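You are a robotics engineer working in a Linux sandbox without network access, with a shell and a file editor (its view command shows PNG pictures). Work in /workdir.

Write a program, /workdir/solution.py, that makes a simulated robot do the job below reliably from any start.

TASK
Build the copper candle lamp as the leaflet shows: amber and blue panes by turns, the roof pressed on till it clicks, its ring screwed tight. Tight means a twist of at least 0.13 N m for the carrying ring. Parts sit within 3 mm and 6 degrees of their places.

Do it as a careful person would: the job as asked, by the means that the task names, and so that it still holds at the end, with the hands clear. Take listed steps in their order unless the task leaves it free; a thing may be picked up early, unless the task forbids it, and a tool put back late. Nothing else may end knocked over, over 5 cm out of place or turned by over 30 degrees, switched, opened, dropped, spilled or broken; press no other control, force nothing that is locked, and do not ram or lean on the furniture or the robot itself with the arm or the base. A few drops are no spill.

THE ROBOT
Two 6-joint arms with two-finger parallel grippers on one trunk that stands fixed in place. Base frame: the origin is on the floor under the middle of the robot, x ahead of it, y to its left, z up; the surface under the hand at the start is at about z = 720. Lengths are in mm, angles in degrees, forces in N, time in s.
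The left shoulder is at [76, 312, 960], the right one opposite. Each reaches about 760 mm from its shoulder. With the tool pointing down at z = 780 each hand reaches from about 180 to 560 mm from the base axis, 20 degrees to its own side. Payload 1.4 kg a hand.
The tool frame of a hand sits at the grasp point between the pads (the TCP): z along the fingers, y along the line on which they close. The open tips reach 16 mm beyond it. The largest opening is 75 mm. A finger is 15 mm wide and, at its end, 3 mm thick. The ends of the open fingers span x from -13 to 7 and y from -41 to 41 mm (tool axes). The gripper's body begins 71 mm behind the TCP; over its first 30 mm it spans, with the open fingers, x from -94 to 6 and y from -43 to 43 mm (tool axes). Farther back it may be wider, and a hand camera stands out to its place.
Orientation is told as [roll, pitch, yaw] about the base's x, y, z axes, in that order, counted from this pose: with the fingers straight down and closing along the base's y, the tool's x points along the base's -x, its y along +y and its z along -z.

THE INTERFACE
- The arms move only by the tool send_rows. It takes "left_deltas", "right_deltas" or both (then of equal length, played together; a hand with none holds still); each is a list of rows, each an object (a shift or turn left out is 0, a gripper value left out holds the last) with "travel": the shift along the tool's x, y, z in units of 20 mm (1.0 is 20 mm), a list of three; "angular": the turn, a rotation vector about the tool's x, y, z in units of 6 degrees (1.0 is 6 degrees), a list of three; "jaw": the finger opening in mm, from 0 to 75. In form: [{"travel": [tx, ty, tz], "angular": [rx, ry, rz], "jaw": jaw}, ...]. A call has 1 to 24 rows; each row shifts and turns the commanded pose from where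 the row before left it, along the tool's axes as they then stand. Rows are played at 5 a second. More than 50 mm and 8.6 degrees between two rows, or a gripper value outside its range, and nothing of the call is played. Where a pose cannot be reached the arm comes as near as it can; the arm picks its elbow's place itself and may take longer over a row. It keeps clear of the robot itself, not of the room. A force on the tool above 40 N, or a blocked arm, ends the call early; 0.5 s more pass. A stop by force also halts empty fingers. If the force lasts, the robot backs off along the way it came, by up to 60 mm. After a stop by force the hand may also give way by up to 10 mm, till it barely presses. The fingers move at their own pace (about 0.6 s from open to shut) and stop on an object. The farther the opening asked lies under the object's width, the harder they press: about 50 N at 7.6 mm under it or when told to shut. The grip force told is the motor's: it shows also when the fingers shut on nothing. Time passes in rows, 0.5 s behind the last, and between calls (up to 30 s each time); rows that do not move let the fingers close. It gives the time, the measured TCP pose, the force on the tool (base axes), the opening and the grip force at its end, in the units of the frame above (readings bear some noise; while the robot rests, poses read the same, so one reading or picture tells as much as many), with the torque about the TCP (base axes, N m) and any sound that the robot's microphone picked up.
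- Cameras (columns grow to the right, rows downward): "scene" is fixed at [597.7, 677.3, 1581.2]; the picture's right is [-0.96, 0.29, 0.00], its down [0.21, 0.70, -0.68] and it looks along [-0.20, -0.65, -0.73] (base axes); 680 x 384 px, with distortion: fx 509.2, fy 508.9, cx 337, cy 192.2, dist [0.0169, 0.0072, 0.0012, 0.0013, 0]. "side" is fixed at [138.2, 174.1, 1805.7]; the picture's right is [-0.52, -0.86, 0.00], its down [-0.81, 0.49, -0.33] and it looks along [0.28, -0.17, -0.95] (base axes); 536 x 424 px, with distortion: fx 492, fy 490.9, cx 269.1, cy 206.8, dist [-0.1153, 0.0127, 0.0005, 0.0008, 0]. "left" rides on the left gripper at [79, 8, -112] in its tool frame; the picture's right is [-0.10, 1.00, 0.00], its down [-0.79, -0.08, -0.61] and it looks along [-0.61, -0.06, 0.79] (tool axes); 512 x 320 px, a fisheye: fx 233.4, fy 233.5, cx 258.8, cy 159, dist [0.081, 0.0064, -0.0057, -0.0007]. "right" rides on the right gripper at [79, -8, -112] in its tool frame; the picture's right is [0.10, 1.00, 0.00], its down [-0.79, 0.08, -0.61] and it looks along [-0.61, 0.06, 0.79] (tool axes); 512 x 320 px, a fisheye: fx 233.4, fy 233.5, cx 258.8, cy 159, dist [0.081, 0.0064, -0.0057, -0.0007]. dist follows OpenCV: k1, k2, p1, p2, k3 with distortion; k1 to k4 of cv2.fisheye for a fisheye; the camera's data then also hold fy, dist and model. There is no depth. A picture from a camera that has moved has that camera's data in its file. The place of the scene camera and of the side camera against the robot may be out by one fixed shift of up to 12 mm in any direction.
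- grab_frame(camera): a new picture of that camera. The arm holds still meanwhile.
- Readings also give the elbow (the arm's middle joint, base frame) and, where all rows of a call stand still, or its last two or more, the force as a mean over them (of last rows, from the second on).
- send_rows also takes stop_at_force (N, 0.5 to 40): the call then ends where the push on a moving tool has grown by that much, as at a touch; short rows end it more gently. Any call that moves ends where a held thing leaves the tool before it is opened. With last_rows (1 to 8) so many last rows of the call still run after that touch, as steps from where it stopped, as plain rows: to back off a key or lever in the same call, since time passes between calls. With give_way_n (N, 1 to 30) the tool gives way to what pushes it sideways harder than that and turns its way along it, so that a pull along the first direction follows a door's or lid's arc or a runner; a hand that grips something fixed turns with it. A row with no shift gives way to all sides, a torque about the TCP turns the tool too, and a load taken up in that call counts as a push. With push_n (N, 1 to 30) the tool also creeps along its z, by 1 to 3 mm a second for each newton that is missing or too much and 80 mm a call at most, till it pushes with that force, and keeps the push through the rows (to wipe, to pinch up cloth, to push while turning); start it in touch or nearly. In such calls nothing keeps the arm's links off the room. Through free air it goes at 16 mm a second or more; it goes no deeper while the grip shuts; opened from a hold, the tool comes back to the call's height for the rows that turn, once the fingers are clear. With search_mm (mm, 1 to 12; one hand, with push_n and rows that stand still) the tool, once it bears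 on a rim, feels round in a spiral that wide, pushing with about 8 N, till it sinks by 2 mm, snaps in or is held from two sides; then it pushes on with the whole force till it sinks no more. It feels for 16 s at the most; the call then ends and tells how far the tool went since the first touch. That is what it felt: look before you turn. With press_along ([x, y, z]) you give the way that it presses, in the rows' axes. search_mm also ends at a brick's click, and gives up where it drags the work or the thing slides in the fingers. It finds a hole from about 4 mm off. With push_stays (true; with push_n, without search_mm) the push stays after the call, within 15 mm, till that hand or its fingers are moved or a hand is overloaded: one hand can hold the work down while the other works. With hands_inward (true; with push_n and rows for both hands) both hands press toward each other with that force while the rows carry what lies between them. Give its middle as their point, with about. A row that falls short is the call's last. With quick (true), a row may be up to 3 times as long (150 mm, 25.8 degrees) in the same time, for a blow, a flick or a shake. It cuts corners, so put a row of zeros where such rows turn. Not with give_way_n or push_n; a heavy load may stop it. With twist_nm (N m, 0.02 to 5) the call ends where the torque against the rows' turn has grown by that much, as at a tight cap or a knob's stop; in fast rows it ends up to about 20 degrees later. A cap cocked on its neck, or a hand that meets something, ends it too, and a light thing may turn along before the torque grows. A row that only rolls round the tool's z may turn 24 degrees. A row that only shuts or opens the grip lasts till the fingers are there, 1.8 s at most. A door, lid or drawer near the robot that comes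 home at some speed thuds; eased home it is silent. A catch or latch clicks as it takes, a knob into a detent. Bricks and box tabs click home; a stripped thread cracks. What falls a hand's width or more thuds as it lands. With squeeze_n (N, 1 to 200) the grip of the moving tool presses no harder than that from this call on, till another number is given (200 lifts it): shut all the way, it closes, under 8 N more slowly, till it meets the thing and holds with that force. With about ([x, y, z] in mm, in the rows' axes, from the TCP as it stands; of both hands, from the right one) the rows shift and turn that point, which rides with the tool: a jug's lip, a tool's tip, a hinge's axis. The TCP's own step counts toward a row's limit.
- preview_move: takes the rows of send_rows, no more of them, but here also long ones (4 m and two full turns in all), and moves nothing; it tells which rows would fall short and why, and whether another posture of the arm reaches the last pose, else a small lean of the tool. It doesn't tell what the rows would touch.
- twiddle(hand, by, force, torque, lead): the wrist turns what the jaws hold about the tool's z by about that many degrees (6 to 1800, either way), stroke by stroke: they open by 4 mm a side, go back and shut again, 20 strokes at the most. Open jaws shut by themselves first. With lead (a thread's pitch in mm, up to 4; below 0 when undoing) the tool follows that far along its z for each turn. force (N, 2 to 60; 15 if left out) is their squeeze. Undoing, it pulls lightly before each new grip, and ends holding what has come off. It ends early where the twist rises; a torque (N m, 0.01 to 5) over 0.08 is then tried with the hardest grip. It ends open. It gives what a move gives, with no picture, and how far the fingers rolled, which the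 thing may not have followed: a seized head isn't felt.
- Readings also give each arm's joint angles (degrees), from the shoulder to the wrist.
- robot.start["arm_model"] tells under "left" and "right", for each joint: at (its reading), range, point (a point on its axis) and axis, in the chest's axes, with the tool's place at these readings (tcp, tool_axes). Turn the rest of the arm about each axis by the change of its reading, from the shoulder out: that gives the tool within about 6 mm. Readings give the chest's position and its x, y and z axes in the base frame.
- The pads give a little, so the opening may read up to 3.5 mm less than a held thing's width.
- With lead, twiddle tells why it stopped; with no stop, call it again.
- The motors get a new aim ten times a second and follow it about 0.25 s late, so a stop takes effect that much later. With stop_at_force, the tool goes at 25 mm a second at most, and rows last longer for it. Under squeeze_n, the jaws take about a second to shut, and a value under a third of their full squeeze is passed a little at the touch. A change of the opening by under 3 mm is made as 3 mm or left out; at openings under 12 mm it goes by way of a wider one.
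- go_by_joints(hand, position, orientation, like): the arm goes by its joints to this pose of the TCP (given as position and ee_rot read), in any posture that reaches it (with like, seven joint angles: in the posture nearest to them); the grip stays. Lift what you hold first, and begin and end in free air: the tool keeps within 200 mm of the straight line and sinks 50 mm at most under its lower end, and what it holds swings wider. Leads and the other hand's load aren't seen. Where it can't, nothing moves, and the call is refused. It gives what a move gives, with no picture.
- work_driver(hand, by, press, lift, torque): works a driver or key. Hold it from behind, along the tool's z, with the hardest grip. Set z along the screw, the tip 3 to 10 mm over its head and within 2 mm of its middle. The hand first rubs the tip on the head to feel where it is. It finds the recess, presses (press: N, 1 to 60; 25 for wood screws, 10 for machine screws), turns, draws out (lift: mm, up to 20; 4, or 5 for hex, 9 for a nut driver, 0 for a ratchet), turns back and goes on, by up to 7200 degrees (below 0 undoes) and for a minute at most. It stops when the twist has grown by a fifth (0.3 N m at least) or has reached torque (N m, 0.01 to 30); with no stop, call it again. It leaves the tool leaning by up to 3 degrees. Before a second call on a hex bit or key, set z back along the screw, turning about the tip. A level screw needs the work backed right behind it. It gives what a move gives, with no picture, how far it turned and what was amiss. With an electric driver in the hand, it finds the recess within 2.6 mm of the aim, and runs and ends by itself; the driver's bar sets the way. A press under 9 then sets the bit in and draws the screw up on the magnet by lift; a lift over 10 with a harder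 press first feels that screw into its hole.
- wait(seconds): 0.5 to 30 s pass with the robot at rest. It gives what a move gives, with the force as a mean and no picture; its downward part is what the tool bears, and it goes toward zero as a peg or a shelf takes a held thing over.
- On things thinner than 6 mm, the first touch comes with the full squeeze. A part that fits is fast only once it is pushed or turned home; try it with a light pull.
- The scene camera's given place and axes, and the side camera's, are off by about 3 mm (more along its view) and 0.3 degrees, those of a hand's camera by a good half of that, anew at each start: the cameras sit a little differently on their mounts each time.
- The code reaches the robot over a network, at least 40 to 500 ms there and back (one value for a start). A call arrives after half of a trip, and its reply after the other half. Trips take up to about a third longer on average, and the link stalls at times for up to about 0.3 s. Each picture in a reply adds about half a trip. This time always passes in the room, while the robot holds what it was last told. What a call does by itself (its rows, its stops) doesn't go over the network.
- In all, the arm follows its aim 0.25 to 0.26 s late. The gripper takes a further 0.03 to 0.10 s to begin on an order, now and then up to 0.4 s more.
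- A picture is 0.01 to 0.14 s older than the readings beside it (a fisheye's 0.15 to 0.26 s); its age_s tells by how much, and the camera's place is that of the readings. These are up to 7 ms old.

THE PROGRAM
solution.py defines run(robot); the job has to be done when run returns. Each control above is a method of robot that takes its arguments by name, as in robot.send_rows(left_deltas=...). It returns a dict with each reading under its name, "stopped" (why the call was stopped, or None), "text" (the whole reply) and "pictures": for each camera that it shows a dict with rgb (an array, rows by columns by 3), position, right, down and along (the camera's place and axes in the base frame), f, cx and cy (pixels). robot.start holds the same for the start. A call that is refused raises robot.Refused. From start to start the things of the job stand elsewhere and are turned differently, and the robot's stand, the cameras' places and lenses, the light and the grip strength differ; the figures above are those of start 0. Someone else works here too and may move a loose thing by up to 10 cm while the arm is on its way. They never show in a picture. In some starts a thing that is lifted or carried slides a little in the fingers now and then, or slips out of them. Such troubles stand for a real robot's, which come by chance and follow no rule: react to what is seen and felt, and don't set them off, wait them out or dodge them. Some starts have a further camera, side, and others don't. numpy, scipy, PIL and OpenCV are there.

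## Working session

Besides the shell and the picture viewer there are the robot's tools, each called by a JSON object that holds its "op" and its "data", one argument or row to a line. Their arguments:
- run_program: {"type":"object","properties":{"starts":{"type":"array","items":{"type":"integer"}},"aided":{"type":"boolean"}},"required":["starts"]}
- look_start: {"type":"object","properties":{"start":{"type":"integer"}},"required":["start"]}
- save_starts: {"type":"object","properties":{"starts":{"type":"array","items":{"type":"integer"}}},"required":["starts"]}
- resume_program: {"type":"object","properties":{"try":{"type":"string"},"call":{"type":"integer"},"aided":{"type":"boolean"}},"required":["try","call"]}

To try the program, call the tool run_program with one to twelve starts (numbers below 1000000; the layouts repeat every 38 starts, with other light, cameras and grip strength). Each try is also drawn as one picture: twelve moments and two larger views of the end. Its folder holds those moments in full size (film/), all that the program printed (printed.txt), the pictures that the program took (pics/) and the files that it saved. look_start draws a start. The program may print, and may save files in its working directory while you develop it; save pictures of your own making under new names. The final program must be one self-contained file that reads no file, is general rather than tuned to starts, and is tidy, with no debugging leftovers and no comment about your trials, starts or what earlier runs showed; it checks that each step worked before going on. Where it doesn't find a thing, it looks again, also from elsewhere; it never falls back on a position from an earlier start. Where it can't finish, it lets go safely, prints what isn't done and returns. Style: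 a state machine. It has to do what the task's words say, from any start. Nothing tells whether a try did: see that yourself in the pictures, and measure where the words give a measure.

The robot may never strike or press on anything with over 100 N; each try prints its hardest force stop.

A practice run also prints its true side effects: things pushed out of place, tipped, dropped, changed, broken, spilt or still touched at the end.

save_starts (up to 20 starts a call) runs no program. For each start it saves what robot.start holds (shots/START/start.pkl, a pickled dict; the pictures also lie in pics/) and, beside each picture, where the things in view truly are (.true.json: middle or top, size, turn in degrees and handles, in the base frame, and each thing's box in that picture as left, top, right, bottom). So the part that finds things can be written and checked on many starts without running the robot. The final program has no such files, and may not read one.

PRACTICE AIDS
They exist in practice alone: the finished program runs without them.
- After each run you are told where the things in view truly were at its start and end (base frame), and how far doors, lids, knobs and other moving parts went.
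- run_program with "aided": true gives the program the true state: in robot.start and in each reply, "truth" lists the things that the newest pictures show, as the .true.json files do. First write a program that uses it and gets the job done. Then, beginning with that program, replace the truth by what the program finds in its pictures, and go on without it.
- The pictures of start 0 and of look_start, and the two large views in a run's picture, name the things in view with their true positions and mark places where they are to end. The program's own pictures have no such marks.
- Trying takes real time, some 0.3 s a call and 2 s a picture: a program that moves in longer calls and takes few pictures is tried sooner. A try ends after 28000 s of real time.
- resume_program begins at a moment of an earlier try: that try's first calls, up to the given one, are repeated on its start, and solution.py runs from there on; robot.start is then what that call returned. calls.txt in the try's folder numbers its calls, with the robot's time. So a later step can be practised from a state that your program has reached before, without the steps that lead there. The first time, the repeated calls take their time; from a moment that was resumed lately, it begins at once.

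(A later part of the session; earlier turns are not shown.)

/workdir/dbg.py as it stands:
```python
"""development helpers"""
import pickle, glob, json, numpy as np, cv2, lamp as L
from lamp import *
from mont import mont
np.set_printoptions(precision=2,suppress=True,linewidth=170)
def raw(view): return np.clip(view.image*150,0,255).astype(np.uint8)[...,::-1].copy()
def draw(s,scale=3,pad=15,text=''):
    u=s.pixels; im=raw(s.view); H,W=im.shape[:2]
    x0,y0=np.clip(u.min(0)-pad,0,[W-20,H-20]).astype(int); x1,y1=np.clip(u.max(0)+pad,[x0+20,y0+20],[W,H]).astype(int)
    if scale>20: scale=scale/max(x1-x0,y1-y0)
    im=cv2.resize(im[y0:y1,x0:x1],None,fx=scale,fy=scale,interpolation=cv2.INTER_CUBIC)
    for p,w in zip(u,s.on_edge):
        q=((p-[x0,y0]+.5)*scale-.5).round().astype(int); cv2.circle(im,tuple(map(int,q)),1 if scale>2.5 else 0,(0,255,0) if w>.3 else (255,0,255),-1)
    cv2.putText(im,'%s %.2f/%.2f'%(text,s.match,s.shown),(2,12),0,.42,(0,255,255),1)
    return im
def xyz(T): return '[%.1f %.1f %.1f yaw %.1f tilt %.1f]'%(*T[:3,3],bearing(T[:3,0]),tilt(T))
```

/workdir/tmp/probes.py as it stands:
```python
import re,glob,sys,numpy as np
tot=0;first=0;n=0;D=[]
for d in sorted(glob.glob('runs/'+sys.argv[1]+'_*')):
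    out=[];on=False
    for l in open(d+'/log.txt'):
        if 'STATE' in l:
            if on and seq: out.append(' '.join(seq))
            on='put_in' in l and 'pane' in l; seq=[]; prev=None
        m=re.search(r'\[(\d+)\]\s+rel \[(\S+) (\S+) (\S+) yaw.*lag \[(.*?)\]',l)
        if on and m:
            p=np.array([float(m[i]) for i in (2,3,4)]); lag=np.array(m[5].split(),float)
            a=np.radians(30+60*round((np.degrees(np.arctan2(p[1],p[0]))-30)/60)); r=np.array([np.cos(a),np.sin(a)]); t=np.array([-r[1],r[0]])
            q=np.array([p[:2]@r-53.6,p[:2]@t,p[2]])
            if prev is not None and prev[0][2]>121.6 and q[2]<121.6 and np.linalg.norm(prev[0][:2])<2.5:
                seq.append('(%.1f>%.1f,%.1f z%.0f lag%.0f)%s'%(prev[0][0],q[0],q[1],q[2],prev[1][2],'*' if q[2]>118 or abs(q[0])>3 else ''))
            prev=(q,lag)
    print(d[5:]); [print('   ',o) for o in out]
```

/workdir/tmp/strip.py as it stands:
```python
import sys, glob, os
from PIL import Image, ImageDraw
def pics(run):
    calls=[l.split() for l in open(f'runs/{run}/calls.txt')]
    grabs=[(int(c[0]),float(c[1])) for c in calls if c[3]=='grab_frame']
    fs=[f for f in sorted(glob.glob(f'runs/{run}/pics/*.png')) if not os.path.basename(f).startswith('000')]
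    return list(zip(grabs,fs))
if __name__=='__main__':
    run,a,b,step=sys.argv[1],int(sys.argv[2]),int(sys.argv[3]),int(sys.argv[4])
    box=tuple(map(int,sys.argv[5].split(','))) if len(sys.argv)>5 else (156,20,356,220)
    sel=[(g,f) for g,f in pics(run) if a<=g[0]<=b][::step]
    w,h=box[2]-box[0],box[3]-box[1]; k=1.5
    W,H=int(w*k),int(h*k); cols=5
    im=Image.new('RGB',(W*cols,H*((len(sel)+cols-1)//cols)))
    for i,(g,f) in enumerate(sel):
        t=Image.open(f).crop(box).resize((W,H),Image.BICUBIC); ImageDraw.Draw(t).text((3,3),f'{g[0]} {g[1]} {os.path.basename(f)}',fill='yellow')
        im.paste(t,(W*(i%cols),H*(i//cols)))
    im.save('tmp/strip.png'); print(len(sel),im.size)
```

View /workdir/tmp/strip158.png

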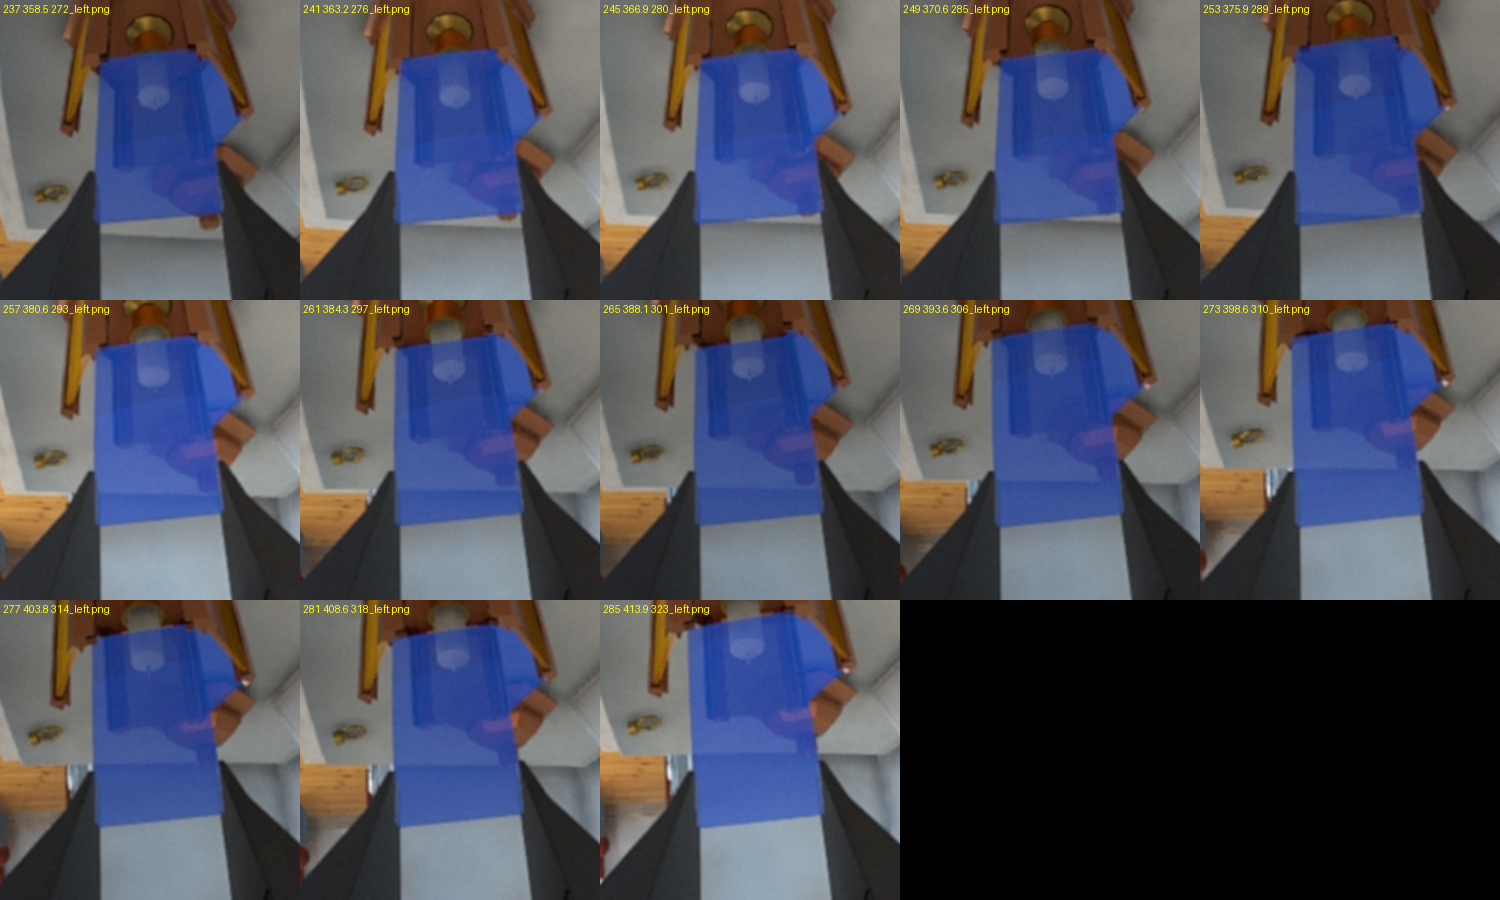

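View /workdir/tmp/strip160.png

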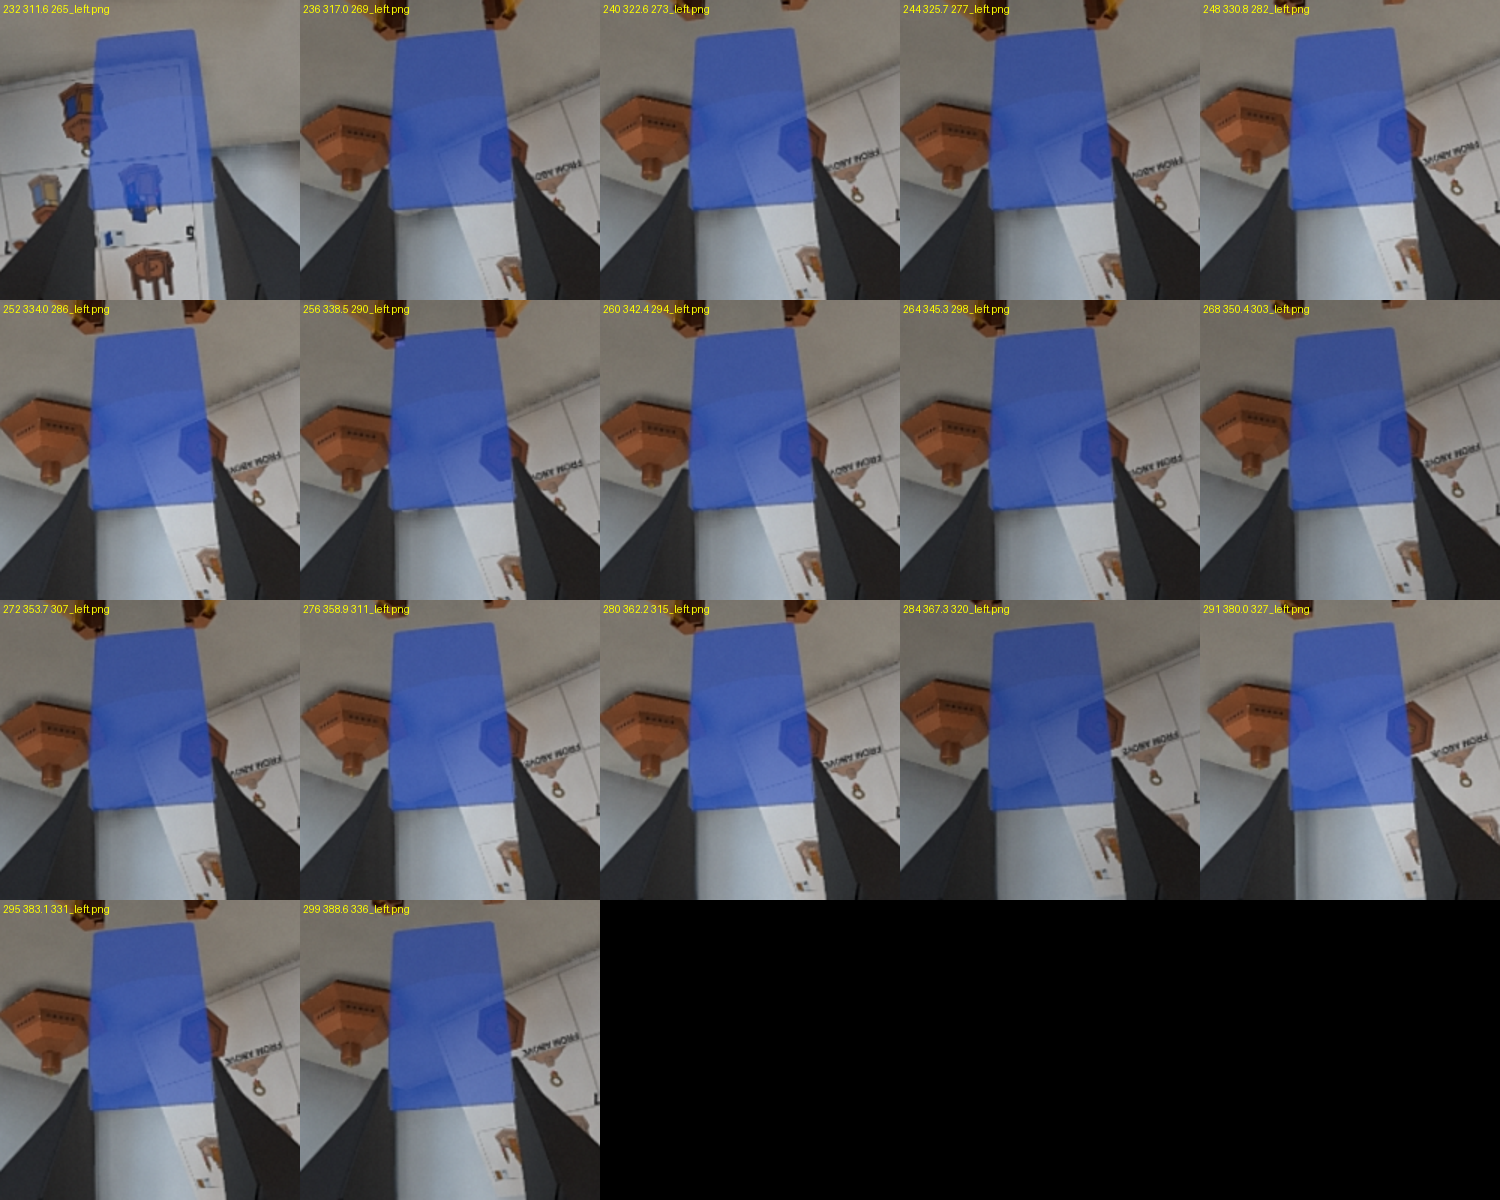

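```bash
cd /workdir && cat > tmp/panecount.py <<'E'
import sys, glob, os, numpy as np
from PIL import Image
sys.path.insert(0,'tmp')
from strip import pics
def kind(f):
    a=np.asarray(Image.open(f).convert('RGB'),float)[120:140,235:280].reshape(-1,3)
    r,g,b=np.median(a,0)
    if b>1.5*r: return 'B'
    if r>1.9*b and g>1.35*b and g>0.6*r: return 'A'
    return '.'
for pre in sys.argv[1:]:
    for run in sorted(os.path.basename(d) for d in glob.glob(f'runs/{pre}_start*')):
        ps=pics(run)
        if not ps: print(run,'no pics'); continue
        ks=[(g,kind(f)) for g,f in ps]
        idx=[i for i,(g,k) in enumerate(ks) if k!='.' and g[1]>120]
        s=''.join(k for g,k in ks[idx[0]:idx[-1]+1])
        print(run,len(s),s[:150])
E
python tmp/panecount.py 059 060 062; python tmp/probes.py 046 2>&1 | tail -15 | cut -c1-200
```

```text
059_start135 84 AAAB.AAAAAAAA.BAAAAAAAAAAAAAAAAA.BAAAAAAAAAAAA..BBBBBBBBBBA.BBBBBBBB.BBBB..BBBBBBBBB
059_start136 191 AA................................A.AAAAAAAAA.BAAAAAAAAAAAAAAAAA.BAAAAAAAA..BBBBBBBBA.BBBBBBB..BBBBBBBBBBBBBBBBB......AAAAAAAAA.AA...A......A.........
059_start137 172 AA...............A..BAAAAAAAAAAAA..AAAAAAAAAA.BAAAAAAAA..BBBBBBBA.BBB...BBB.......BBBBBBBBB..A.....AA..A....AAAAAA.A........................AA..A..A..
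059_start138 143 A...B.AAAAAAAAAAAA.BAAAAAAAAA.BAAAAAAAAA..BBBBBBBBA.BBBBBBBBB..BBBBBBBB..AAAA.AA.......A....AA.AA............A..A..A..A..A..A..A..A.....A..A..A
059_start139 185 AAAAAAAAAAAA..............ABAAAAAAAAAAAAAAAAAAA..AA.AAAAAAAAAAAAA.BAAAA..A.AA..BBBBBBBBBBB.BBBBBBBBBBBBBBBBBA.BBBBBBBBBA.A...AA..........AAAA.........
059_start140 151 BBAAAAAAAAAAA.BAAAAAAAAAAAAA..AAAAAAAAAA..BBBBBBBBBB..BBBBBBBBBBBBBBA.BBBBBBBBBA.A..AAA...A..A...A......A...A.......A..A..A.....A.....................
059_start141 147 BAAAAAAAAAAAAAA..AAAAAAAAAAA.BAAAAAAAAAAAAAAA.BBBBBBBBBBA.BBBBBBBBBB..BBBBBBBBB...A....AAA.A......AAA............................A....A.....A.....A
059_start142 166 A....BAAAAAAAAAAAA..AAAAAAAAAAA.BAAAAAAAAAAAAA..BBBBBBBBBBBABBBBBBBBBBBBB..BBBBBBBBBBBBBBBBBBB......A..AAAAAAA.A....AAAA....A..........A..A..A..A..A..
059_start143 179 A...............A...BAAAAAAAAAA.BAAAAAAAAAAA..AAAAAAAAAA.BBBBBBBBBBBBBBBBBBBBBA.BBBBBBBBA.BBBBBBBB..AA...A.......AA....AAAA....A......................
059_start144 145 A.ABAAAAAAAA.BAAAAAAAAA..AAAA.A............BBBBBBBBBBB..BBBBBBBBBBA.BBBBBBBBBA.A...AA.....AA....A......A.......A..A..A..A..A..A...........A..A..A
059_start146 174 BAAAAAAAA.BAAAAAAAAAAAAAAAAA..AAAAAAAAAAAAAAAAAAAAAAAA.BBBBBBBBBBBBBBBBBBBBBBBBBB..BBBBBBBBBBA.BBBBBBBBBBA..A...AA............AAA....................A
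059_start165 116 AAAAA....................AAAAAAAAAAA.BAAAAAAAAA.B.AAAAAAAAA..BBBBBBBBB..BBBBBBBB..BBBBBBBBBBBBBB.....AAA.....A....AA
060_start135 154 AAA..AAAAAAAAAAAAAAAA.BAAAAAAA.BAAAAAAAAAAAAA..BBBBBBBBA.BBBBBBB..BBBBBBBBBBBB..AAAAAA...A.......AA.AA...................A..A..A..A..A..A..A..A..A..A.
060_start147 160 AA...BAAAAAAAAAAAAA.BAAAAAAAAAAAAAA..AAAAAAAA..BBBBBBBBBB..BBBBBBBBBA.BBBBBBBBBA.AAAAA........AAA........AAAAA................A........A.....A..A..A..
060_start148 163 AAAAAAAAAA...................BAAAAAAAAAAAAA..AAAAAAA.BAAAAAAAAA..BBBBBBBBABBBBBBBBBBBBB..BBBBBBBBBB......AAA...A.....AAA............A..A..A..A..A.....
060_start149 148 BAAAAAAAAAAA.BAAAAAAAAAA..AAAAAAAAAAAA.BBBBBBBBBBBBB..BBBBBBBBBBBBA.BBBBBBBBB.BBBA.AA...AAAA......A......AAAAA.AAAA.......A...A.AA..A..A..A.A...A.AA
060_start150 162 AAA.............AAA.A.BAAAAAAAAAAAAAAAABAAAAAAAAAAAAAA..AAAAAAAAAAAA.BBBBBBBBBA.BBBBBBBB..BBBBBBB..A..A..AA.....A......A..............A..A..A..A..A...
060_start151 141 A...BAAAAAAAA.BAAAAAAAAAAAA..AAAAAAA..BBBBBBBBBBBBBBBBB..BBBBBBBA.BBBBBBBAA.....A....A.AA...A...............A.AA....A.....A......A..A.A.....A
060_start152 146 BAAAAAAAAAA.BAAAAAAAAAA..AAAAAAAA..BBBBBBBBBBABBBBBBBBBBB..BBBBBBBBB..AAA.AA....A...A...A......A.......................A..A..A..A..A..A..A..A..A.A
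060_start153 172 A..............BAAAAAAAA.BAAAAAAAAA..AAAAAAAAAAAAA..BBBBBBBBBBBBBA.BBBBBBBBBBBBBB..BBBB..................AAAA.A..A..A...AAAAA.............A..A....AA..
060_start154 171 AAA.............A...BAAAAAAAAAAAAAAAAA..AA.AAAA.BAAAAAAAAA..BBBBBBBBBBBBABBBBBBBBBBBBBB..BBBBBBBBBBBB..AA...........A...AA..................A..A..A..A
060_start155 145 A.AAAAA.......................AAAAAAAA.BAAAAAAAA.B.AAAAAAA..BBBBBBBBBA.BBBBBBB..BBBBBBBBB..A.....AA......A......A.............A.....A..A..A.....A
060_start156 161 A..............BAAAAAAAAAA..AAAAAAAAAA.BAAAAAAAAAAAAA.BBBBBBBBBBA.BBB.BBB..BBBBBBBBBBB.....................A....A......A.AA.AAAA.....A..A..A..A..A..A.
060_start157 137 BAAAAAAAA.BAAAAAAAAAAAAAAA..AAAAAAAAA.BBBBBBBBA.BBB......A.BBBBBBB..AA..................AAA...A..............A..A..A.AA..A..............A
062_start158 245 BAAAAAAA..AAAAAAAAAA.BAAAAAAAAAA..BBBBBBBB..BBBBBBBBBBBBBBBBBBBBBBBBBBBBBBBBBBBBBBBBBBBBBBBBBBBBBBBBBBBBBB....BBB...............BBBBBBBB..............
062_start159 173 AAAAAA................ABAAAAAAAAAAAAAA..AAAAAAAAAA.BAAAA........BBBBBBBBBBBBBBBBB.BBBBBBBBBBBA.BBBBBBBBBA.....A....AAA.......A....A.A...............A.
062_start160 159 BAAAAAAAAAA.BAAAAAAAA..AAAAAAAAAA..BBBBBBBBBBBBBBBBBBBBBBBBBBBBBBBBBBBBBBBBBBBBBBB..BBBBBBBBBA.BBBBBBBBBBBBBA.AAAAAAA.....A....A.......A.......A......
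062_start161 147 A.....AAAAAAAAA.BAAAAAAAAAA.BAAAAAAAAAA..BBBBBBBBABBBBBBBBBBBB..BBBBBBBB..A...AAA..A.....AAA............A........A....A...A..A..A..A..A.....A..A..A
062_start162 171 AAAAAAAA....................BAAAAAAAAAAA.BAAAAAAAAAAAAA..AAAAAAAAA..BBBBBBBA.BBBBBBBBB..BBB.............A..........A.....A.....A..........A..A....A...
062_start163 184 A...............A..BAAAAAAAAAA.BAAAAAAAAA..AAAAAAAAAAAA..BBBBBBBBBBA.BBBBBBBBB..BBBB...............A.AAAAA...........AA.....A.A....A.....A.......A....
062_start164 149 BAAAAAAAAAAAAAAA..AAAAAAAA.B.AAAAAA....BBB...BBBBBBBBB..BBBBBBBBBBB...BBBBBBBBBB...A..........A........A.................A..A..............A..A..A..A
062_start166 164 AAAA..............A......BAAAAAAAA.BAAAAAAAA..AAAAAAAAA..BBBBBBBBBBBBB..BBBBBBBBA.BBBBBBBBBA......AA...........AAAA...............A..A..A..A..A..A..A.
062_start167 149 A...BAAAAAAAAAAAAA.BAAAAAAAAA..AAAAAAAAAAA..BBBBBBBA.BBBBBBBBB..BBBBBBBBBB..AA...............A.AAAA................A.AA......A..A..A.....A..........A
062_start168 170 AAAAAAAAAA.BAAAAAAAAAAAA.BAAAAAAAAA..BBBBBBBBBBBBBBBBA.BBBBBBBBBBBB..BBB.........A.A...AA.............AA.....AA.AA.A.................AA..A..A..A.AA..A
062_start169 161 AAAA................A..ABAAAAAAAA.BAAAAAAAAAA..AAAAAAAAAA..BBBBBBBBA.BBBBBBB..BBBBBBBB..A...AA..........A......A...............A..A..A..A.............
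062_start193 179 A...AAAAAAAAAAAA.BAAAAAAAAAAAAAAAAAAAAAA.BAAAAAAAAAAAAAAAAA.BBBBBBBBBBBBBBA.BBBBBBBBB..BBBBBBBBBBBBBBBBBBBBB..A.............A...A.A....A.........A..A.
    (-0.0>-0.7,1.6 z120 lag0)* (0.1>0.3,0.3 z114 lag-1)
046_start88
    (0.5>0.5,-0.2 z114 lag1)
    (-0.8>-0.9,-0.3 z114 lag0)
    (-0.8>0.4,-0.3 z116 lag0)
    (0.1>0.1,0.0 z115 lag2)
    (-0.7>-0.5,-0.4 z115 lag2)
    (0.4>0.5,-0.5 z113 lag4)
046_start89
    (-0.5>-0.2,-2.7 z120 lag0)* (0.1>1.5,-0.9 z114 lag0)
    (0.2>-0.1,0.1 z111 lag3)
    (-0.1>-0.2,0.1 z115 lag2)
    (0.8>-0.1,0.7 z113 lag1)
    (0.2>-0.5,-0.5 z116 lag-1)
    (0.4>-0.1,0.1 z112 lag5)
```

```bash
cd /workdir && cat dev_full.py; cat build.sh; cat tmp/probes.py; sed -n 1376,1500p final.py
```

```text
import sys; sys.path.insert(0,'/workdir')
from proxy import *
def run(robot): guarded(robot,lambda p: Job(p).run())
#!/bin/bash
# final.py = the plain program; lamp.py = the same, keeping each sighting's outline for the dev tools
cd /workdir; cat src/[a-z]_*.py > final.py
sed 's/^        self.shown, self.support = shown.mean(), on_edge.sum()/&; self.pixels, self.on_edge = pixels, on_edge/' final.py > lamp.py
import re,glob,sys,numpy as np
tot=0;first=0;n=0;D=[]
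for d in sorted(glob.glob('runs/'+sys.argv[1]+'_*')):
    out=[];on=False
    for l in open(d+'/log.txt'):
        if 'STATE' in l:
            if on and seq: out.append(' '.join(seq))
            on='put_in' in l and 'pane' in l; seq=[]; prev=None
        m=re.search(r'\[(\d+)\]\s+rel \[(\S+) (\S+) (\S+) yaw.*lag \[(.*?)\]',l)
        if on and m:
            p=np.array([float(m[i]) for i in (2,3,4)]); lag=np.array(m[5].split(),float)
            a=np.radians(30+60*round((np.degrees(np.arctan2(p[1],p[0]))-30)/60)); r=np.array([np.cos(a),np.sin(a)]); t=np.array([-r[1],r[0]])
            q=np.array([p[:2]@r-53.6,p[:2]@t,p[2]])
            if prev is not None and prev[0][2]>121.6 and q[2]<121.6 and np.linalg.norm(prev[0][:2])<2.5:
                seq.append('(%.1f>%.1f,%.1f z%.0f lag%.0f)%s'%(prev[0][0],q[0],q[1],q[2],prev[1][2],'*' if q[2]>118 or abs(q[0])>3 else ''))
            prev=(q,lag)
    print(d[5:]); [print('   ',o) for o in out]

    def sight_held(self, view, arm, spread=UNMOVED):
        """Brings the record of how a part sits in the hand up to date; it may have slid or swung between the pads.

        The candle hangs straight, and its outline would not tell a swing.
        """
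        held, pads = arm.held, arm.pose @ shift(*PAD)
        view = view.without([thing for thing in self.things.values() if thing.shape.colour is held.shape.colour is copper])
        sighting = kept = Sighting(view, held.shape, held.pose, spread, (4, 3, 2, 2), pads)

        def slid(downs, swings, needed):
            swings, loose = ((0,), JUST_GRIPPED) if held.shape is CANDLE else (swings, np.maximum(spread, SLIPPED))
            guesses = [shift(z=-down) @ turn_about(pads[:3, 3], swing * pads[:3, 1]) @ held.pose
                       for down in downs for swing in swings]
            best = max((Sighting(view, held.shape, guess, loose, (8, 5, 3, 2, 2), pads) for guess in guesses),
                       key=lambda each: each.support)
            return best if best.match > max(sighting.match + 0.15, needed) else sighting

        if sighting.match < 0.85:
            sighting = slid((-5, 0, 3, 6), range(-14, 15, 7), 0.55)
        if sighting.match < 0.6:
            sighting = slid(range(-24, 25, 6), range(-42, 43, 7), 0.75)
        if sighting is not kept or spread is not UNMOVED:
            held.pose = sighting.pose
        return sighting


# ---------------------------------------------------------------- planning

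STANDOFF = shift(z=-55)
ALL_ROUND = range(0, 360, 15)
SLOTS = [turn(z=30 + 60 * k) @ shift(SLOT_APOTHEM, 0, PANE_SEAT) for k in range(6)]
MEETINGS = np.random.default_rng(0).uniform((300, -200, 830, 0, 0, -120), (480, 200, 1000, 110, 75, 120), (1500, 6))
FIRST_STROKE = 90
HANDY = 0.2


class Handling:
    """How a part is held and where it goes.

    grips are tool poses in the part's frame, seats its poses in the lamp's frame.
    lift takes it clear of where it stood; hover is the height over its seat at which it clears the posts,
    and entry the height at which it begins to go in.
    dip is how much farther the fingers feel their way before they shut.
    """

    def __init__(self, grips, width, squeeze, seats=(), lift=30, hover=30, entry=0.0, dip=0.0):
        self.grips, self.width, self.squeeze, self.seats = grips, width, squeeze, seats
        self.lift, self.hover, self.entry, self.dip = lift, hover, entry, dip
        self.gape = min(width + 20, 66)


def grips_at(point, yaws, leans):
    """Tool poses, in a part's own frame, that bring the pads to either side of a point."""
    return [tool_pose(point, yaw, lean) @ shift(*-PAD) for yaw in yaws for lean in leans]


def grips_across(height, beside, asides, leans):
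    """Grips from the side on a part's axis, for when it lies on the table."""
    return [shift(z=height) @ turn(z=aside) @ turn(x=-90) @ grip
            for aside in asides for grip in grips_at((0, 0, beside), (90, -90), leans)]


def grips_over_face(heights, leans):
    """Grips that bring the fingertips to a pane's two edges, just clear of either face."""
    return [shift(z=height) @ turn(z=face) @ turn(y=90) @ tool_pose((0, 0, 3 + abs(lean) / 8), yaw, lean) @ shift(*-TIP)
            for height, face, yaw, lean in itertools.product(heights, (0, 180), (0, 180), leans)]


def seats_at(height, step):
    return [shift(z=height) @ turn(z=yaw) for yaw in range(0, 360, step)]


POST_GRIPS = [turn(z=60 * k) @ grip for k in range(6) for grip in grips_at((POST_RADIUS, 0, 106), (0, 180), (0, 12, 24, 36))]
HANDLING = {
    FRAME: Handling(POST_GRIPS, 18, 60, lift=5),
    HOLDER: Handling(grips_at((0, 0, 41), ALL_ROUND, (-36, -20, 0, 18, 24, 30, 36, 46)), 30, 35, seats_at(HOLDER_SEAT, 5),
                     hover=122, entry=FLOOR_HEIGHT - HOLDER_SEAT),
    CANDLE: Handling(grips_at((0, 0, 38), ALL_ROUND, (-36, -20, 0, 10, 18, 26, 34, 46)), 22, 30, seats_at(CANDLE_SEAT, 5),
                     hover=94, entry=HOLDER_SEAT + HOLDER_HEIGHT - CANDLE_SEAT),
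    ROOF: Handling(grips_at((0, 0, 74), range(0, 360, 10), (0, 15, 25, 35, 45)), 28, 60, seats_at(ROOF_SEAT, 60),
                   entry=POST_TOP - ROOF_SEAT),
    ROOFED_FRAME: Handling(grips_at((0, 0, ROOF_SEAT + 75), range(0, 360, 10), (10, 17, 24)), 28, 60, lift=40),
    RING: Handling(grips_at((0, 0, EYE_CENTRE + 4), (0, 180), (10, 20, 30, 40)), 2 * EYE_WIRE, 40, seats_at(RING_SEAT, 10),
                   lift=42, entry=ROOF_SEAT + STUD_TOP - RING_SEAT),
    **{shape: Handling(grips_at((0, 0, PANE_HEIGHT - 8), (0, 180), (0, 8, 16, 24, 32)), PANE_WIDTH, 18,
                       lift=100, hover=114, entry=POST_TOP - PANE_SEAT) for shape in PANE.values()},
}
LYING = {
    HOLDER: Handling(grips_across(3, 0, (-16, 0, 16), range(-36, 37, 12)), 38, 35),
    CANDLE: Handling(grips_across(9, 3, (-16, 0, 16), range(-36, 37, 12)), 22, 30),
    RING: Handling(grips_across(1.5, 3, (-16, 0, 16), range(-48, 61, 12)), 22, 40),
    **{shape: Handling(grips_over_face((19, 34, 49, 64, 79), range(-30, 46, 15)), PANE_WIDTH, 18, lift=45, dip=9)
       for shape in PANE.values()},
}
RING_BY_RIM = Handling(grips_at((0, 0, EYE_CENTRE), (90, 270), (10, 20, 30, 40)), 2 * (EYE_RADIUS + EYE_WIRE) - 1, 40, lift=46)

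Plan = collections.namedtuple("Plan", "rating name arm grip seats meeting spot", defaults=(0,) + (None,) * 6)


def best_of(plans):
    return max([Plan(), *plans], key=lambda plan: plan.rating)


def handling_of(thing):
    return (LYING if thing.lying else HANDLING)[thing.shape]


def drop_height(shape, hand):
    """How high over its seat a part is let go: a pane as low as the fingertips stay above the posts."""
    return POST_TOP + 7 - apply(hand, TIP)[2] if shape in PANE.values() else 0


def comfort(arm, tools, free_space):
    """How well an arm passes through some poses, from 0 to 1; below zero if it can't."""
    joints = [arm.joints_for(tool) for tool in tools]
    margin = min(joint_margin(each) for each in joints) - 1
    if margin < 0:
        return margin
    room = np.min([free_space(each) for each in joints]) - 1
    if room < 0:
        return room
    untried = 1 - 0.8 * max(map(arm.shuns, tools))
    return untried * np.sqrt(min(margin, 25) / 25 * min(room, 12) / 12) * np.cos(np.radians(joints[0][5]) / 3)
```

```bash
cd /workdir && cp dev_full.py solution.py; sed -n 1,140p proxy.py; grep -n "WIGGLE =" -A2 final.py
```

```text
from dbg import *
import traceback, builtins, os, functools, time
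LOG=None; P=None; TILES=[]
def log(*a):
    global LOG
    if LOG is None: LOG=open('log.txt','w')
    builtins.print('[%d]'%(P.n if P else 0),*a,file=LOG,flush=True)
L.print=log
class Proxy:
    """counts calls, keeps replies"""
    def __init__(s,robot,first=0):
        global P; P=s
        s.r=robot; s.start=robot.start; s.Refused=robot.Refused; s.n=first; s.log=[('start',{},robot.start)]; s.truth={}
        s.note(robot.start)
    def note(s,o):
        new={}
        for t in o.get('truth') or []: new.setdefault(t['name'],[]).append(t)
        s.truth.update(new)
    def __getattr__(s,name):
        if name.startswith('__'): raise AttributeError(name)
        f=getattr(s.r,name)
        def call(**k):
            o=f(**k); s.n+=1; s.log.append((name,k,o)); s.note(o)
            if o.get('stopped'): log('  STOP',o['stopped'][:170])
            snd=[l for l in o['text'].split('\n') if 'sound' in l.lower() or 'microphone' in l.lower() or 'heard' in l.lower()]
            if snd: log('  SOUND',snd)
            return o
        return call
    def save(s): pickle.dump(s.log,open('log.pkl','wb')); pickle.dump(TILES,open('tiles.pkl','wb'))
class Pk(pickle.Pickler):
    def persistent_id(s,o):
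        if isinstance(o,Shape):
            for k,v in {**SHAPES,'roofed':ROOFED_FRAME}.items():
                if v is o: return k
        if isinstance(o,Proxy): return 'robot'
class Up(pickle.Unpickler):
    def persistent_load(s,k): return P if k=='robot' else {**SHAPES,'roofed':ROOFED_FRAME}[k]
def snapshot(job,tag,extra=None):
    rep=job.reply; job.reply={k:v for k,v in rep.items() if k!='pictures'}
    try: Pk(open('snap_%s.pkl'%tag,'wb')).dump((job,P.n,extra))
    except Exception as e: log('no snapshot',e)
    job.reply=rep
def restore(path):
    job,n,extra=Up(open(path,'rb')).load()
    if P: P.n=n; open('first.txt','w').write(str(n))
    return job,extra
NAMES={'frame':'copper frame','roof':'copper roof','holder':'candle holder','candle':'short candle','ring':'carrying ring'}
def true(name):
    t=P.truth.get(NAMES.get(name,name))
    return '%s y%s t%s'%(t[0]['centre'],t[0]['yaw'],t[0]['tilt']) if t else ''
def after(cls,name,f):
    if not hasattr(cls,name): return
    g=getattr(cls,name)
    @functools.wraps(g)
    def w(*a,**k):
        r=g(*a,**k); f(r,*a,**k); return r
    setattr(cls,name,w)
LAST=[None]
after(Sighting,'__init__',lambda r,s,*a,**k: LAST.__setitem__(0,s))
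def keep(s,text):
    if s is not None and hasattr(s,'pixels'): TILES.append((P.n,text,cv2.imencode('.png',draw(s,330,text='%d %s'%(P.n,text)))[1]))
def sighted(name):
    g=getattr(Scout,name)
    def w(sc,view,what,*a,**k):
        nm=what if isinstance(what,str) else 'held '+what.held_name
        s=None
        try: s=g(sc,view,what,*a,**k); return s
        finally:
            s=s or LAST[0]; keep(s,nm)
            log('  see',nm,'%.2f/%.2f'%(s.match,s.shown),xyz(s.pose) if isinstance(what,str) else ('grip',apply(inverse(what.pose)@s.pose,s.shape.centre).round(1),'tilt %.1f'%tilt(s.pose)),true(what) if isinstance(what,str) else '')
    setattr(Scout,name,w)
sighted('sight'); sighted('sight_held')
after(Scout,'candidates',lambda r,s,v,name,*a: log('cand',name,len(v),[(round(float(x),2),round(float(b.match),2),*map(int,b.pose[:2,3]),int(tilt(b.pose))) for x,b in r[:3]]))
after(Arm,'jaws',lambda r,a,o,*b,**k: log('  jaws',a.side,round(o),'->',r,'N',a.reading('grasp_force')))
def truerel(name):
    f=P.truth.get('copper frame'); t=P.truth.get(NAMES.get(name,name.rsplit(' ',1)[0]))
    if not f or not t: return ''
    f=f[0]; t=min(t,key=lambda t:np.linalg.norm(np.subtract(t['centre'],f['centre'])[:2])-t['centre'][2]*('pane' in name))
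    return '%s z%s t%s ft%s'%(np.subtract(t['centre'],f['centre'])[:2],t['foot_top_z'][0]-720,t['tilt'],f['tilt'])
def rel(job,arm):
    T=inverse(job.things['frame'].pose)@arm.held.pose; return T
def plantext(p):
    if p.arm is None: return 'none'
    return '%s %s %.2f meet=%s spot=%s'%(p.name,p.arm.side,p.rating,p.meeting is not None,xyz(p.spot) if p.spot is not None else None)
def before(cls,name,f):
    g=getattr(cls,name)
    @functools.wraps(g)
    def w(*a,**k):
        f(*a,**k); return g(*a,**k)
    setattr(cls,name,w)
SNAPS=[True]
def entering(name):
    def f(j):
        log('STATE',name,j.left[:1],plantext(j.plan),'t=%.0f'%j.reply.get('clock',0))
        if SNAPS[0] and P and name in ('choose','put_in','press_roof','screw','recover'): snapshot(j,'%s%d'%(name,P.n),name)
    return f
for nm in 'survey choose slide_frame move_part pick hand_over put_in press_roof screw recover withdraw report'.split(): before(Job,nm,entering(nm))
after(Worker,'turn_ring',lambda r,w,arm,h,angle: log('  stroke',arm.side,angle,'tight',r,'ring',xyz(w.things['ring'].place),'frame',xyz(w.frame.pose),'true',true('ring'),true('frame')))
after(Arm,'twist',lambda r,a,*b,**k: log('  twist',b[1:],'gone %.1f'%r,a.reading('force'),a.reading('ft_torque')))
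after(Arm,'press',lambda r,a,*b,**k: log('  press',b,k,a.reading('force'),a.job.reply.get('heard'),[l for l in a.job.reply['text'].split('\n') if 'felt' in l or 'sank' in l or 'first touch' in l][:1]))
after(Worker,'watch',lambda r,j,arm,*a,**k: log('  rel',xyz(rel(j,arm)),'F',arm.reading('force'),'lag',(arm.pose-arm.aim)[:3,3].round(1),'true',truerel(arm.held_name)))
def guarded(robot,f):
    p=Proxy(robot)
    try: f(p)
    except Exception: log(traceback.format_exc(limit=-4)); builtins.print(traceback.format_exc(limit=-1))
    p.save()
1725:WIGGLE = [(0, 0), (0, 2), (-1, 3), (1, 4), (-1.5, 5), (1.5, 6), (0, 6)]
1726-
1727-
```

{"op": "run_program", "data": {
  "starts": [158,160,193,146]
}}

```text
start 158: the program ran to its end; ended at 882 s after 535 calls; force stops 0; side effects: none; picture: runs/063_start158/film.png
truly, at the start (base frame, mm): copper frame middle [345.0, 73.0, 780.0], turned -102.0 degrees; candle holder middle [508.0, 159.0, 743.0], turned 102.0 degrees; short candle middle [285.0, 294.0, 750.0], turned -131.0 degrees; amber pane middle [409.0, 384.0, 777.0], turned -101.0 degrees; blue pane middle [393.0, 300.0, 777.0], turned -101.0 degrees; amber pane middle [442.0, 290.0, 777.0], turned -101.0 degrees; blue pane middle [458.0, 374.0, 777.0], turned -101.0 degrees; amber pane middle [507.0, 365.0, 777.0], turned -101.0 degrees; blue pane middle [491.0, 280.0, 777.0], turned -101.0 degrees; copper roof middle [474.0, -146.0, 765.0], turned -90.0 degrees; carrying ring middle [262.0, -221.0, 728.0], turned 102.0 degrees; pane rack middle [450.0, 332.0, 732.0], turned -101.0 degrees; button peg middle [340.0, 590.0, 748.0], turned 180.0 degrees; button peg middle [390.0, 590.0, 748.0], turned 180.0 degrees; cedar rail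 middle [445.0, 590.0, 801.0], turned -90.0 degrees; rail rack middle [425.0, 590.0, 733.0], turned -90.0 degrees
truly, at the end (base frame, mm): copper frame middle [351.0, 69.0, 780.0], turned -118.0 degrees; candle holder middle [351.0, 70.0, 756.0], turned 97.0 degrees; short candle middle [352.0, 70.0, 791.0], turned 130.0 degrees; amber pane middle [397.0, 98.0, 789.0], turned -58.0 degrees; blue pane middle [306.0, 41.0, 789.0], turned 122.0 degrees; amber pane middle [303.0, 94.0, 789.0], turned -118.0 degrees; blue pane middle [399.0, 44.0, 789.0], turned -118.0 degrees; amber pane middle [353.0, 15.0, 789.0], turned -178.0 degrees; blue pane middle [349.0, 124.0, 789.0], turned -178.0 degrees; copper roof middle [351.0, 69.0, 877.0], turned -118.0 degrees; carrying ring middle [351.0, 69.0, 940.0], turned 161.0 degrees; pane rack middle [450.0, 332.0, 732.0], turned -101.0 degrees; cedar rail middle [445.0, 590.0, 801.0], turned -90.0 degrees; button peg middle [340.0, 590.0, 748.0], turned 180.0 degrees; button peg middle [390.0, 590.0, 748.0], turned 180.0 degrees; cedar rail middle [505.0, 590.0, 801.0], turned -90.0 degrees

start 160: the program ran to its end; ended at 837 s after 579 calls; force stops 0; side effects: none; picture: runs/063_start160/film.png
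truly, at the start (base frame, mm): copper frame middle [547.0, 30.0, 780.0], turned -3.0 degrees; candle holder middle [389.0, 34.0, 743.0], turned -109.0 degrees; short candle middle [395.0, 136.0, 750.0], turned 139.0 degrees; amber pane middle [500.0, 271.0, 777.0], turned -91.0 degrees; blue pane middle [498.0, 185.0, 777.0], turned -91.0 degrees; amber pane middle [548.0, 185.0, 777.0], turned -91.0 degrees; blue pane middle [550.0, 271.0, 777.0], turned -91.0 degrees; amber pane middle [600.0, 270.0, 777.0], turned -91.0 degrees; blue pane middle [598.0, 184.0, 777.0], turned -91.0 degrees; copper roof middle [611.0, -257.0, 765.0], turned -96.0 degrees; carrying ring middle [424.0, -71.0, 728.0], turned 96.0 degrees; pane rack middle [549.0, 228.0, 732.0], turned -91.0 degrees; button peg middle [490.0, 490.0, 748.0], turned 180.0 degrees; button peg middle [540.0, 490.0, 748.0], turned 180.0 degrees; cedar rail middle [595.0, 490.0, 801.0], turned -90.0 degrees; rail rack middle [575.0, 490.0, 733.0], turned -90.0 degrees
truly, at the end (base frame, mm): copper frame middle [436.0, 54.0, 780.0], turned -19.0 degrees; candle holder middle [435.0, 55.0, 756.0], turned -87.0 degrees; short candle middle [435.0, 54.0, 791.0], turned 118.0 degrees; amber pane middle [489.0, 65.0, 789.0], turned -79.0 degrees; blue pane middle [383.0, 44.0, 789.0], turned -79.0 degrees; amber pane middle [400.0, 95.0, 789.0], turned -139.0 degrees; blue pane middle [453.0, 106.0, 789.0], turned 161.0 degrees; amber pane middle [418.0, 3.0, 789.0], turned 161.0 degrees; blue pane middle [471.0, 13.0, 789.0], turned -139.0 degrees; copper roof middle [436.0, 54.0, 877.0], turned -79.0 degrees; carrying ring middle [436.0, 54.0, 940.0], turned 161.0 degrees; button peg middle [490.0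, 490.0, 748.0], turned 180.0 degrees; button peg middle [540.0, 490.0, 748.0], turned 180.0 degrees; cedar rail middle [595.0, 490.0, 801.0], turned -90.0 degrees; pane rack middle [549.0, 228.0, 732.0], turned -91.0 degrees; rail rack middle [575.0, 490.0, 733.0], turned -90.0 degrees

start 193: the program ran to its end; ended at 846 s after 585 calls; force stops 0; side effects: none; picture: runs/063_start193/film.png
truly, at the start (base frame, mm): copper frame middle [487.0, -27.0, 780.0], turned 95.0 degrees; candle holder middle [360.0, 5.0, 743.0], turned 163.0 degrees; short candle middle [313.0, 132.0, 750.0], turned -118.0 degrees; amber pane middle [433.0, 306.0, 777.0], turned -124.0 degrees; blue pane middle [384.0, 235.0, 777.0], turned -124.0 degrees; amber pane middle [426.0, 207.0, 777.0], turned -124.0 degrees; blue pane middle [474.0, 278.0, 777.0], turned -124.0 degrees; amber pane middle [516.0, 249.0, 777.0], turned -124.0 degrees; blue pane middle [467.0, 178.0, 777.0], turned -124.0 degrees; copper roof middle [564.0, -236.0, 765.0], turned -97.0 degrees; carrying ring middle [388.0, -171.0, 728.0], turned 51.0 degrees; pane rack middle [450.0, 242.0, 732.0], turned -124.0 degrees; button peg middle [390.0, 490.0, 748.0], turned 180.0 degrees; cedar rail middle [495.0, 490.0, 801.0], turned -90.0 degrees; button peg middle [440.0, 490.0, 748.0], turned 180.0 degrees; cedar rail middle [555.0, 490.0, 801.0], turned -90.0 degrees
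truly, at the end (base frame, mm): copper frame middle [392.0, 35.0, 780.0], turned 93.0 degrees; candle holder middle [392.0, 35.0, 756.0], turned 91.0 degrees; short candle middle [392.0, 35.0, 791.0], turned -165.0 degrees; amber pane middle [417.0, 83.0, 789.0], turned 153.0 degrees; blue pane middle [368.0, -13.0, 789.0], turned 153.0 degrees; amber pane middle [338.0, 32.0, 789.0], turned -87.0 degrees; blue pane middle [362.0, 80.0, 789.0], turned -147.0 degrees; amber pane middle [422.0, -11.0, 789.0], turned -147.0 degrees; blue pane middle [446.0, 38.0, 789.0], turned -87.0 degrees; copper roof middle [392.0, 35.0, 877.0], turned -27.0 degrees; carrying ring middle [392.0, 35.0, 940.0], turned 143.0 degrees; button peg middle [390.0, 490.0, 748.0], turned 180.0 degrees; cedar rail middle [495.0, 490.0, 801.0], turned -90.0 degrees; button peg middle [440.0, 490.0, 748.0], turned 180.0 degrees; pane rack middle [450.0, 242.0, 732.0], turned -124.0 degrees; cedar rail middle [555.0, 490.0, 801.0], turned -90.0 degrees

start 146: the program ran to its end; ended at 648 s after 464 calls; force stops 0; side effects: none; picture: runs/063_start146/film.png
truly, at the start (base frame, mm): copper frame middle [452.0, -39.0, 780.0], turned -89.0 degrees; candle holder middle [349.0, -200.0, 743.0], turned -2.0 degrees; short candle middle [385.0, 88.0, 750.0], turned -62.0 degrees; amber pane middle [432.0, 265.0, 777.0], turned -95.0 degrees; blue pane middle [424.0, 179.0, 777.0], turned -95.0 degrees; amber pane middle [474.0, 174.0, 777.0], turned -95.0 degrees; blue pane middle [482.0, 260.0, 777.0], turned -95.0 degrees; amber pane middle [532.0, 255.0, 777.0], turned -95.0 degrees; blue pane middle [524.0, 170.0, 777.0], turned -95.0 degrees; copper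 roof middle [504.0, -225.0, 765.0], turned -82.0 degrees; carrying ring middle [309.0, -22.0, 728.0], turned 87.0 degrees; pane rack middle [478.0, 217.0, 732.0], turned -95.0 degrees; button peg middle [390.0, 490.0, 748.0], turned 180.0 degrees; cedar rail middle [495.0, 490.0, 801.0], turned -90.0 degrees; button peg middle [440.0, 490.0, 748.0], turned 180.0 degrees; rail rack middle [475.0, 490.0, 733.0], turned -90.0 degrees
truly, at the end (base frame, mm): copper frame middle [457.0, 2.0, 780.0], turned -68.0 degrees; short candle middle [456.0, 3.0, 791.0], turned -93.0 degrees; amber pane middle [449.0, -51.0, 789.0], turned 172.0 degrees; blue pane middle [499.0, -31.0, 789.0], turned -128.0 degrees; amber pane middle [415.0, 35.0, 789.0], turned -128.0 degrees; blue pane middle [407.0, -18.0, 789.0], turned -68.0 degrees; amber pane middle [507.0, 22.0, 789.0], turned -68.0 degrees; blue pane middle [464.0, 56.0, 789.0], turned 172.0 degrees; copper roof middle [457.0, 2.0, 877.0], turned -8.0 degrees; carrying ring middle [309.0, -22.0, 728.0], turned 87.0 degrees; button peg middle [390.0, 490.0, 748.0], turned 180.0 degrees; cedar rail middle [495.0, 490.0, 801.0], turned -90.0 degrees; button peg middle [440.0, 490.0, 748.0], turned 180.0 degrees; cedar rail middle [555.0, 490.0, 801.0], turned -90.0 degrees; rail rack middle [475.0, 490.0, 733.0], turned -90.0 degrees; pane rack middle [478.0, 217.0, 732.0], turned -95.0 degrees
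```

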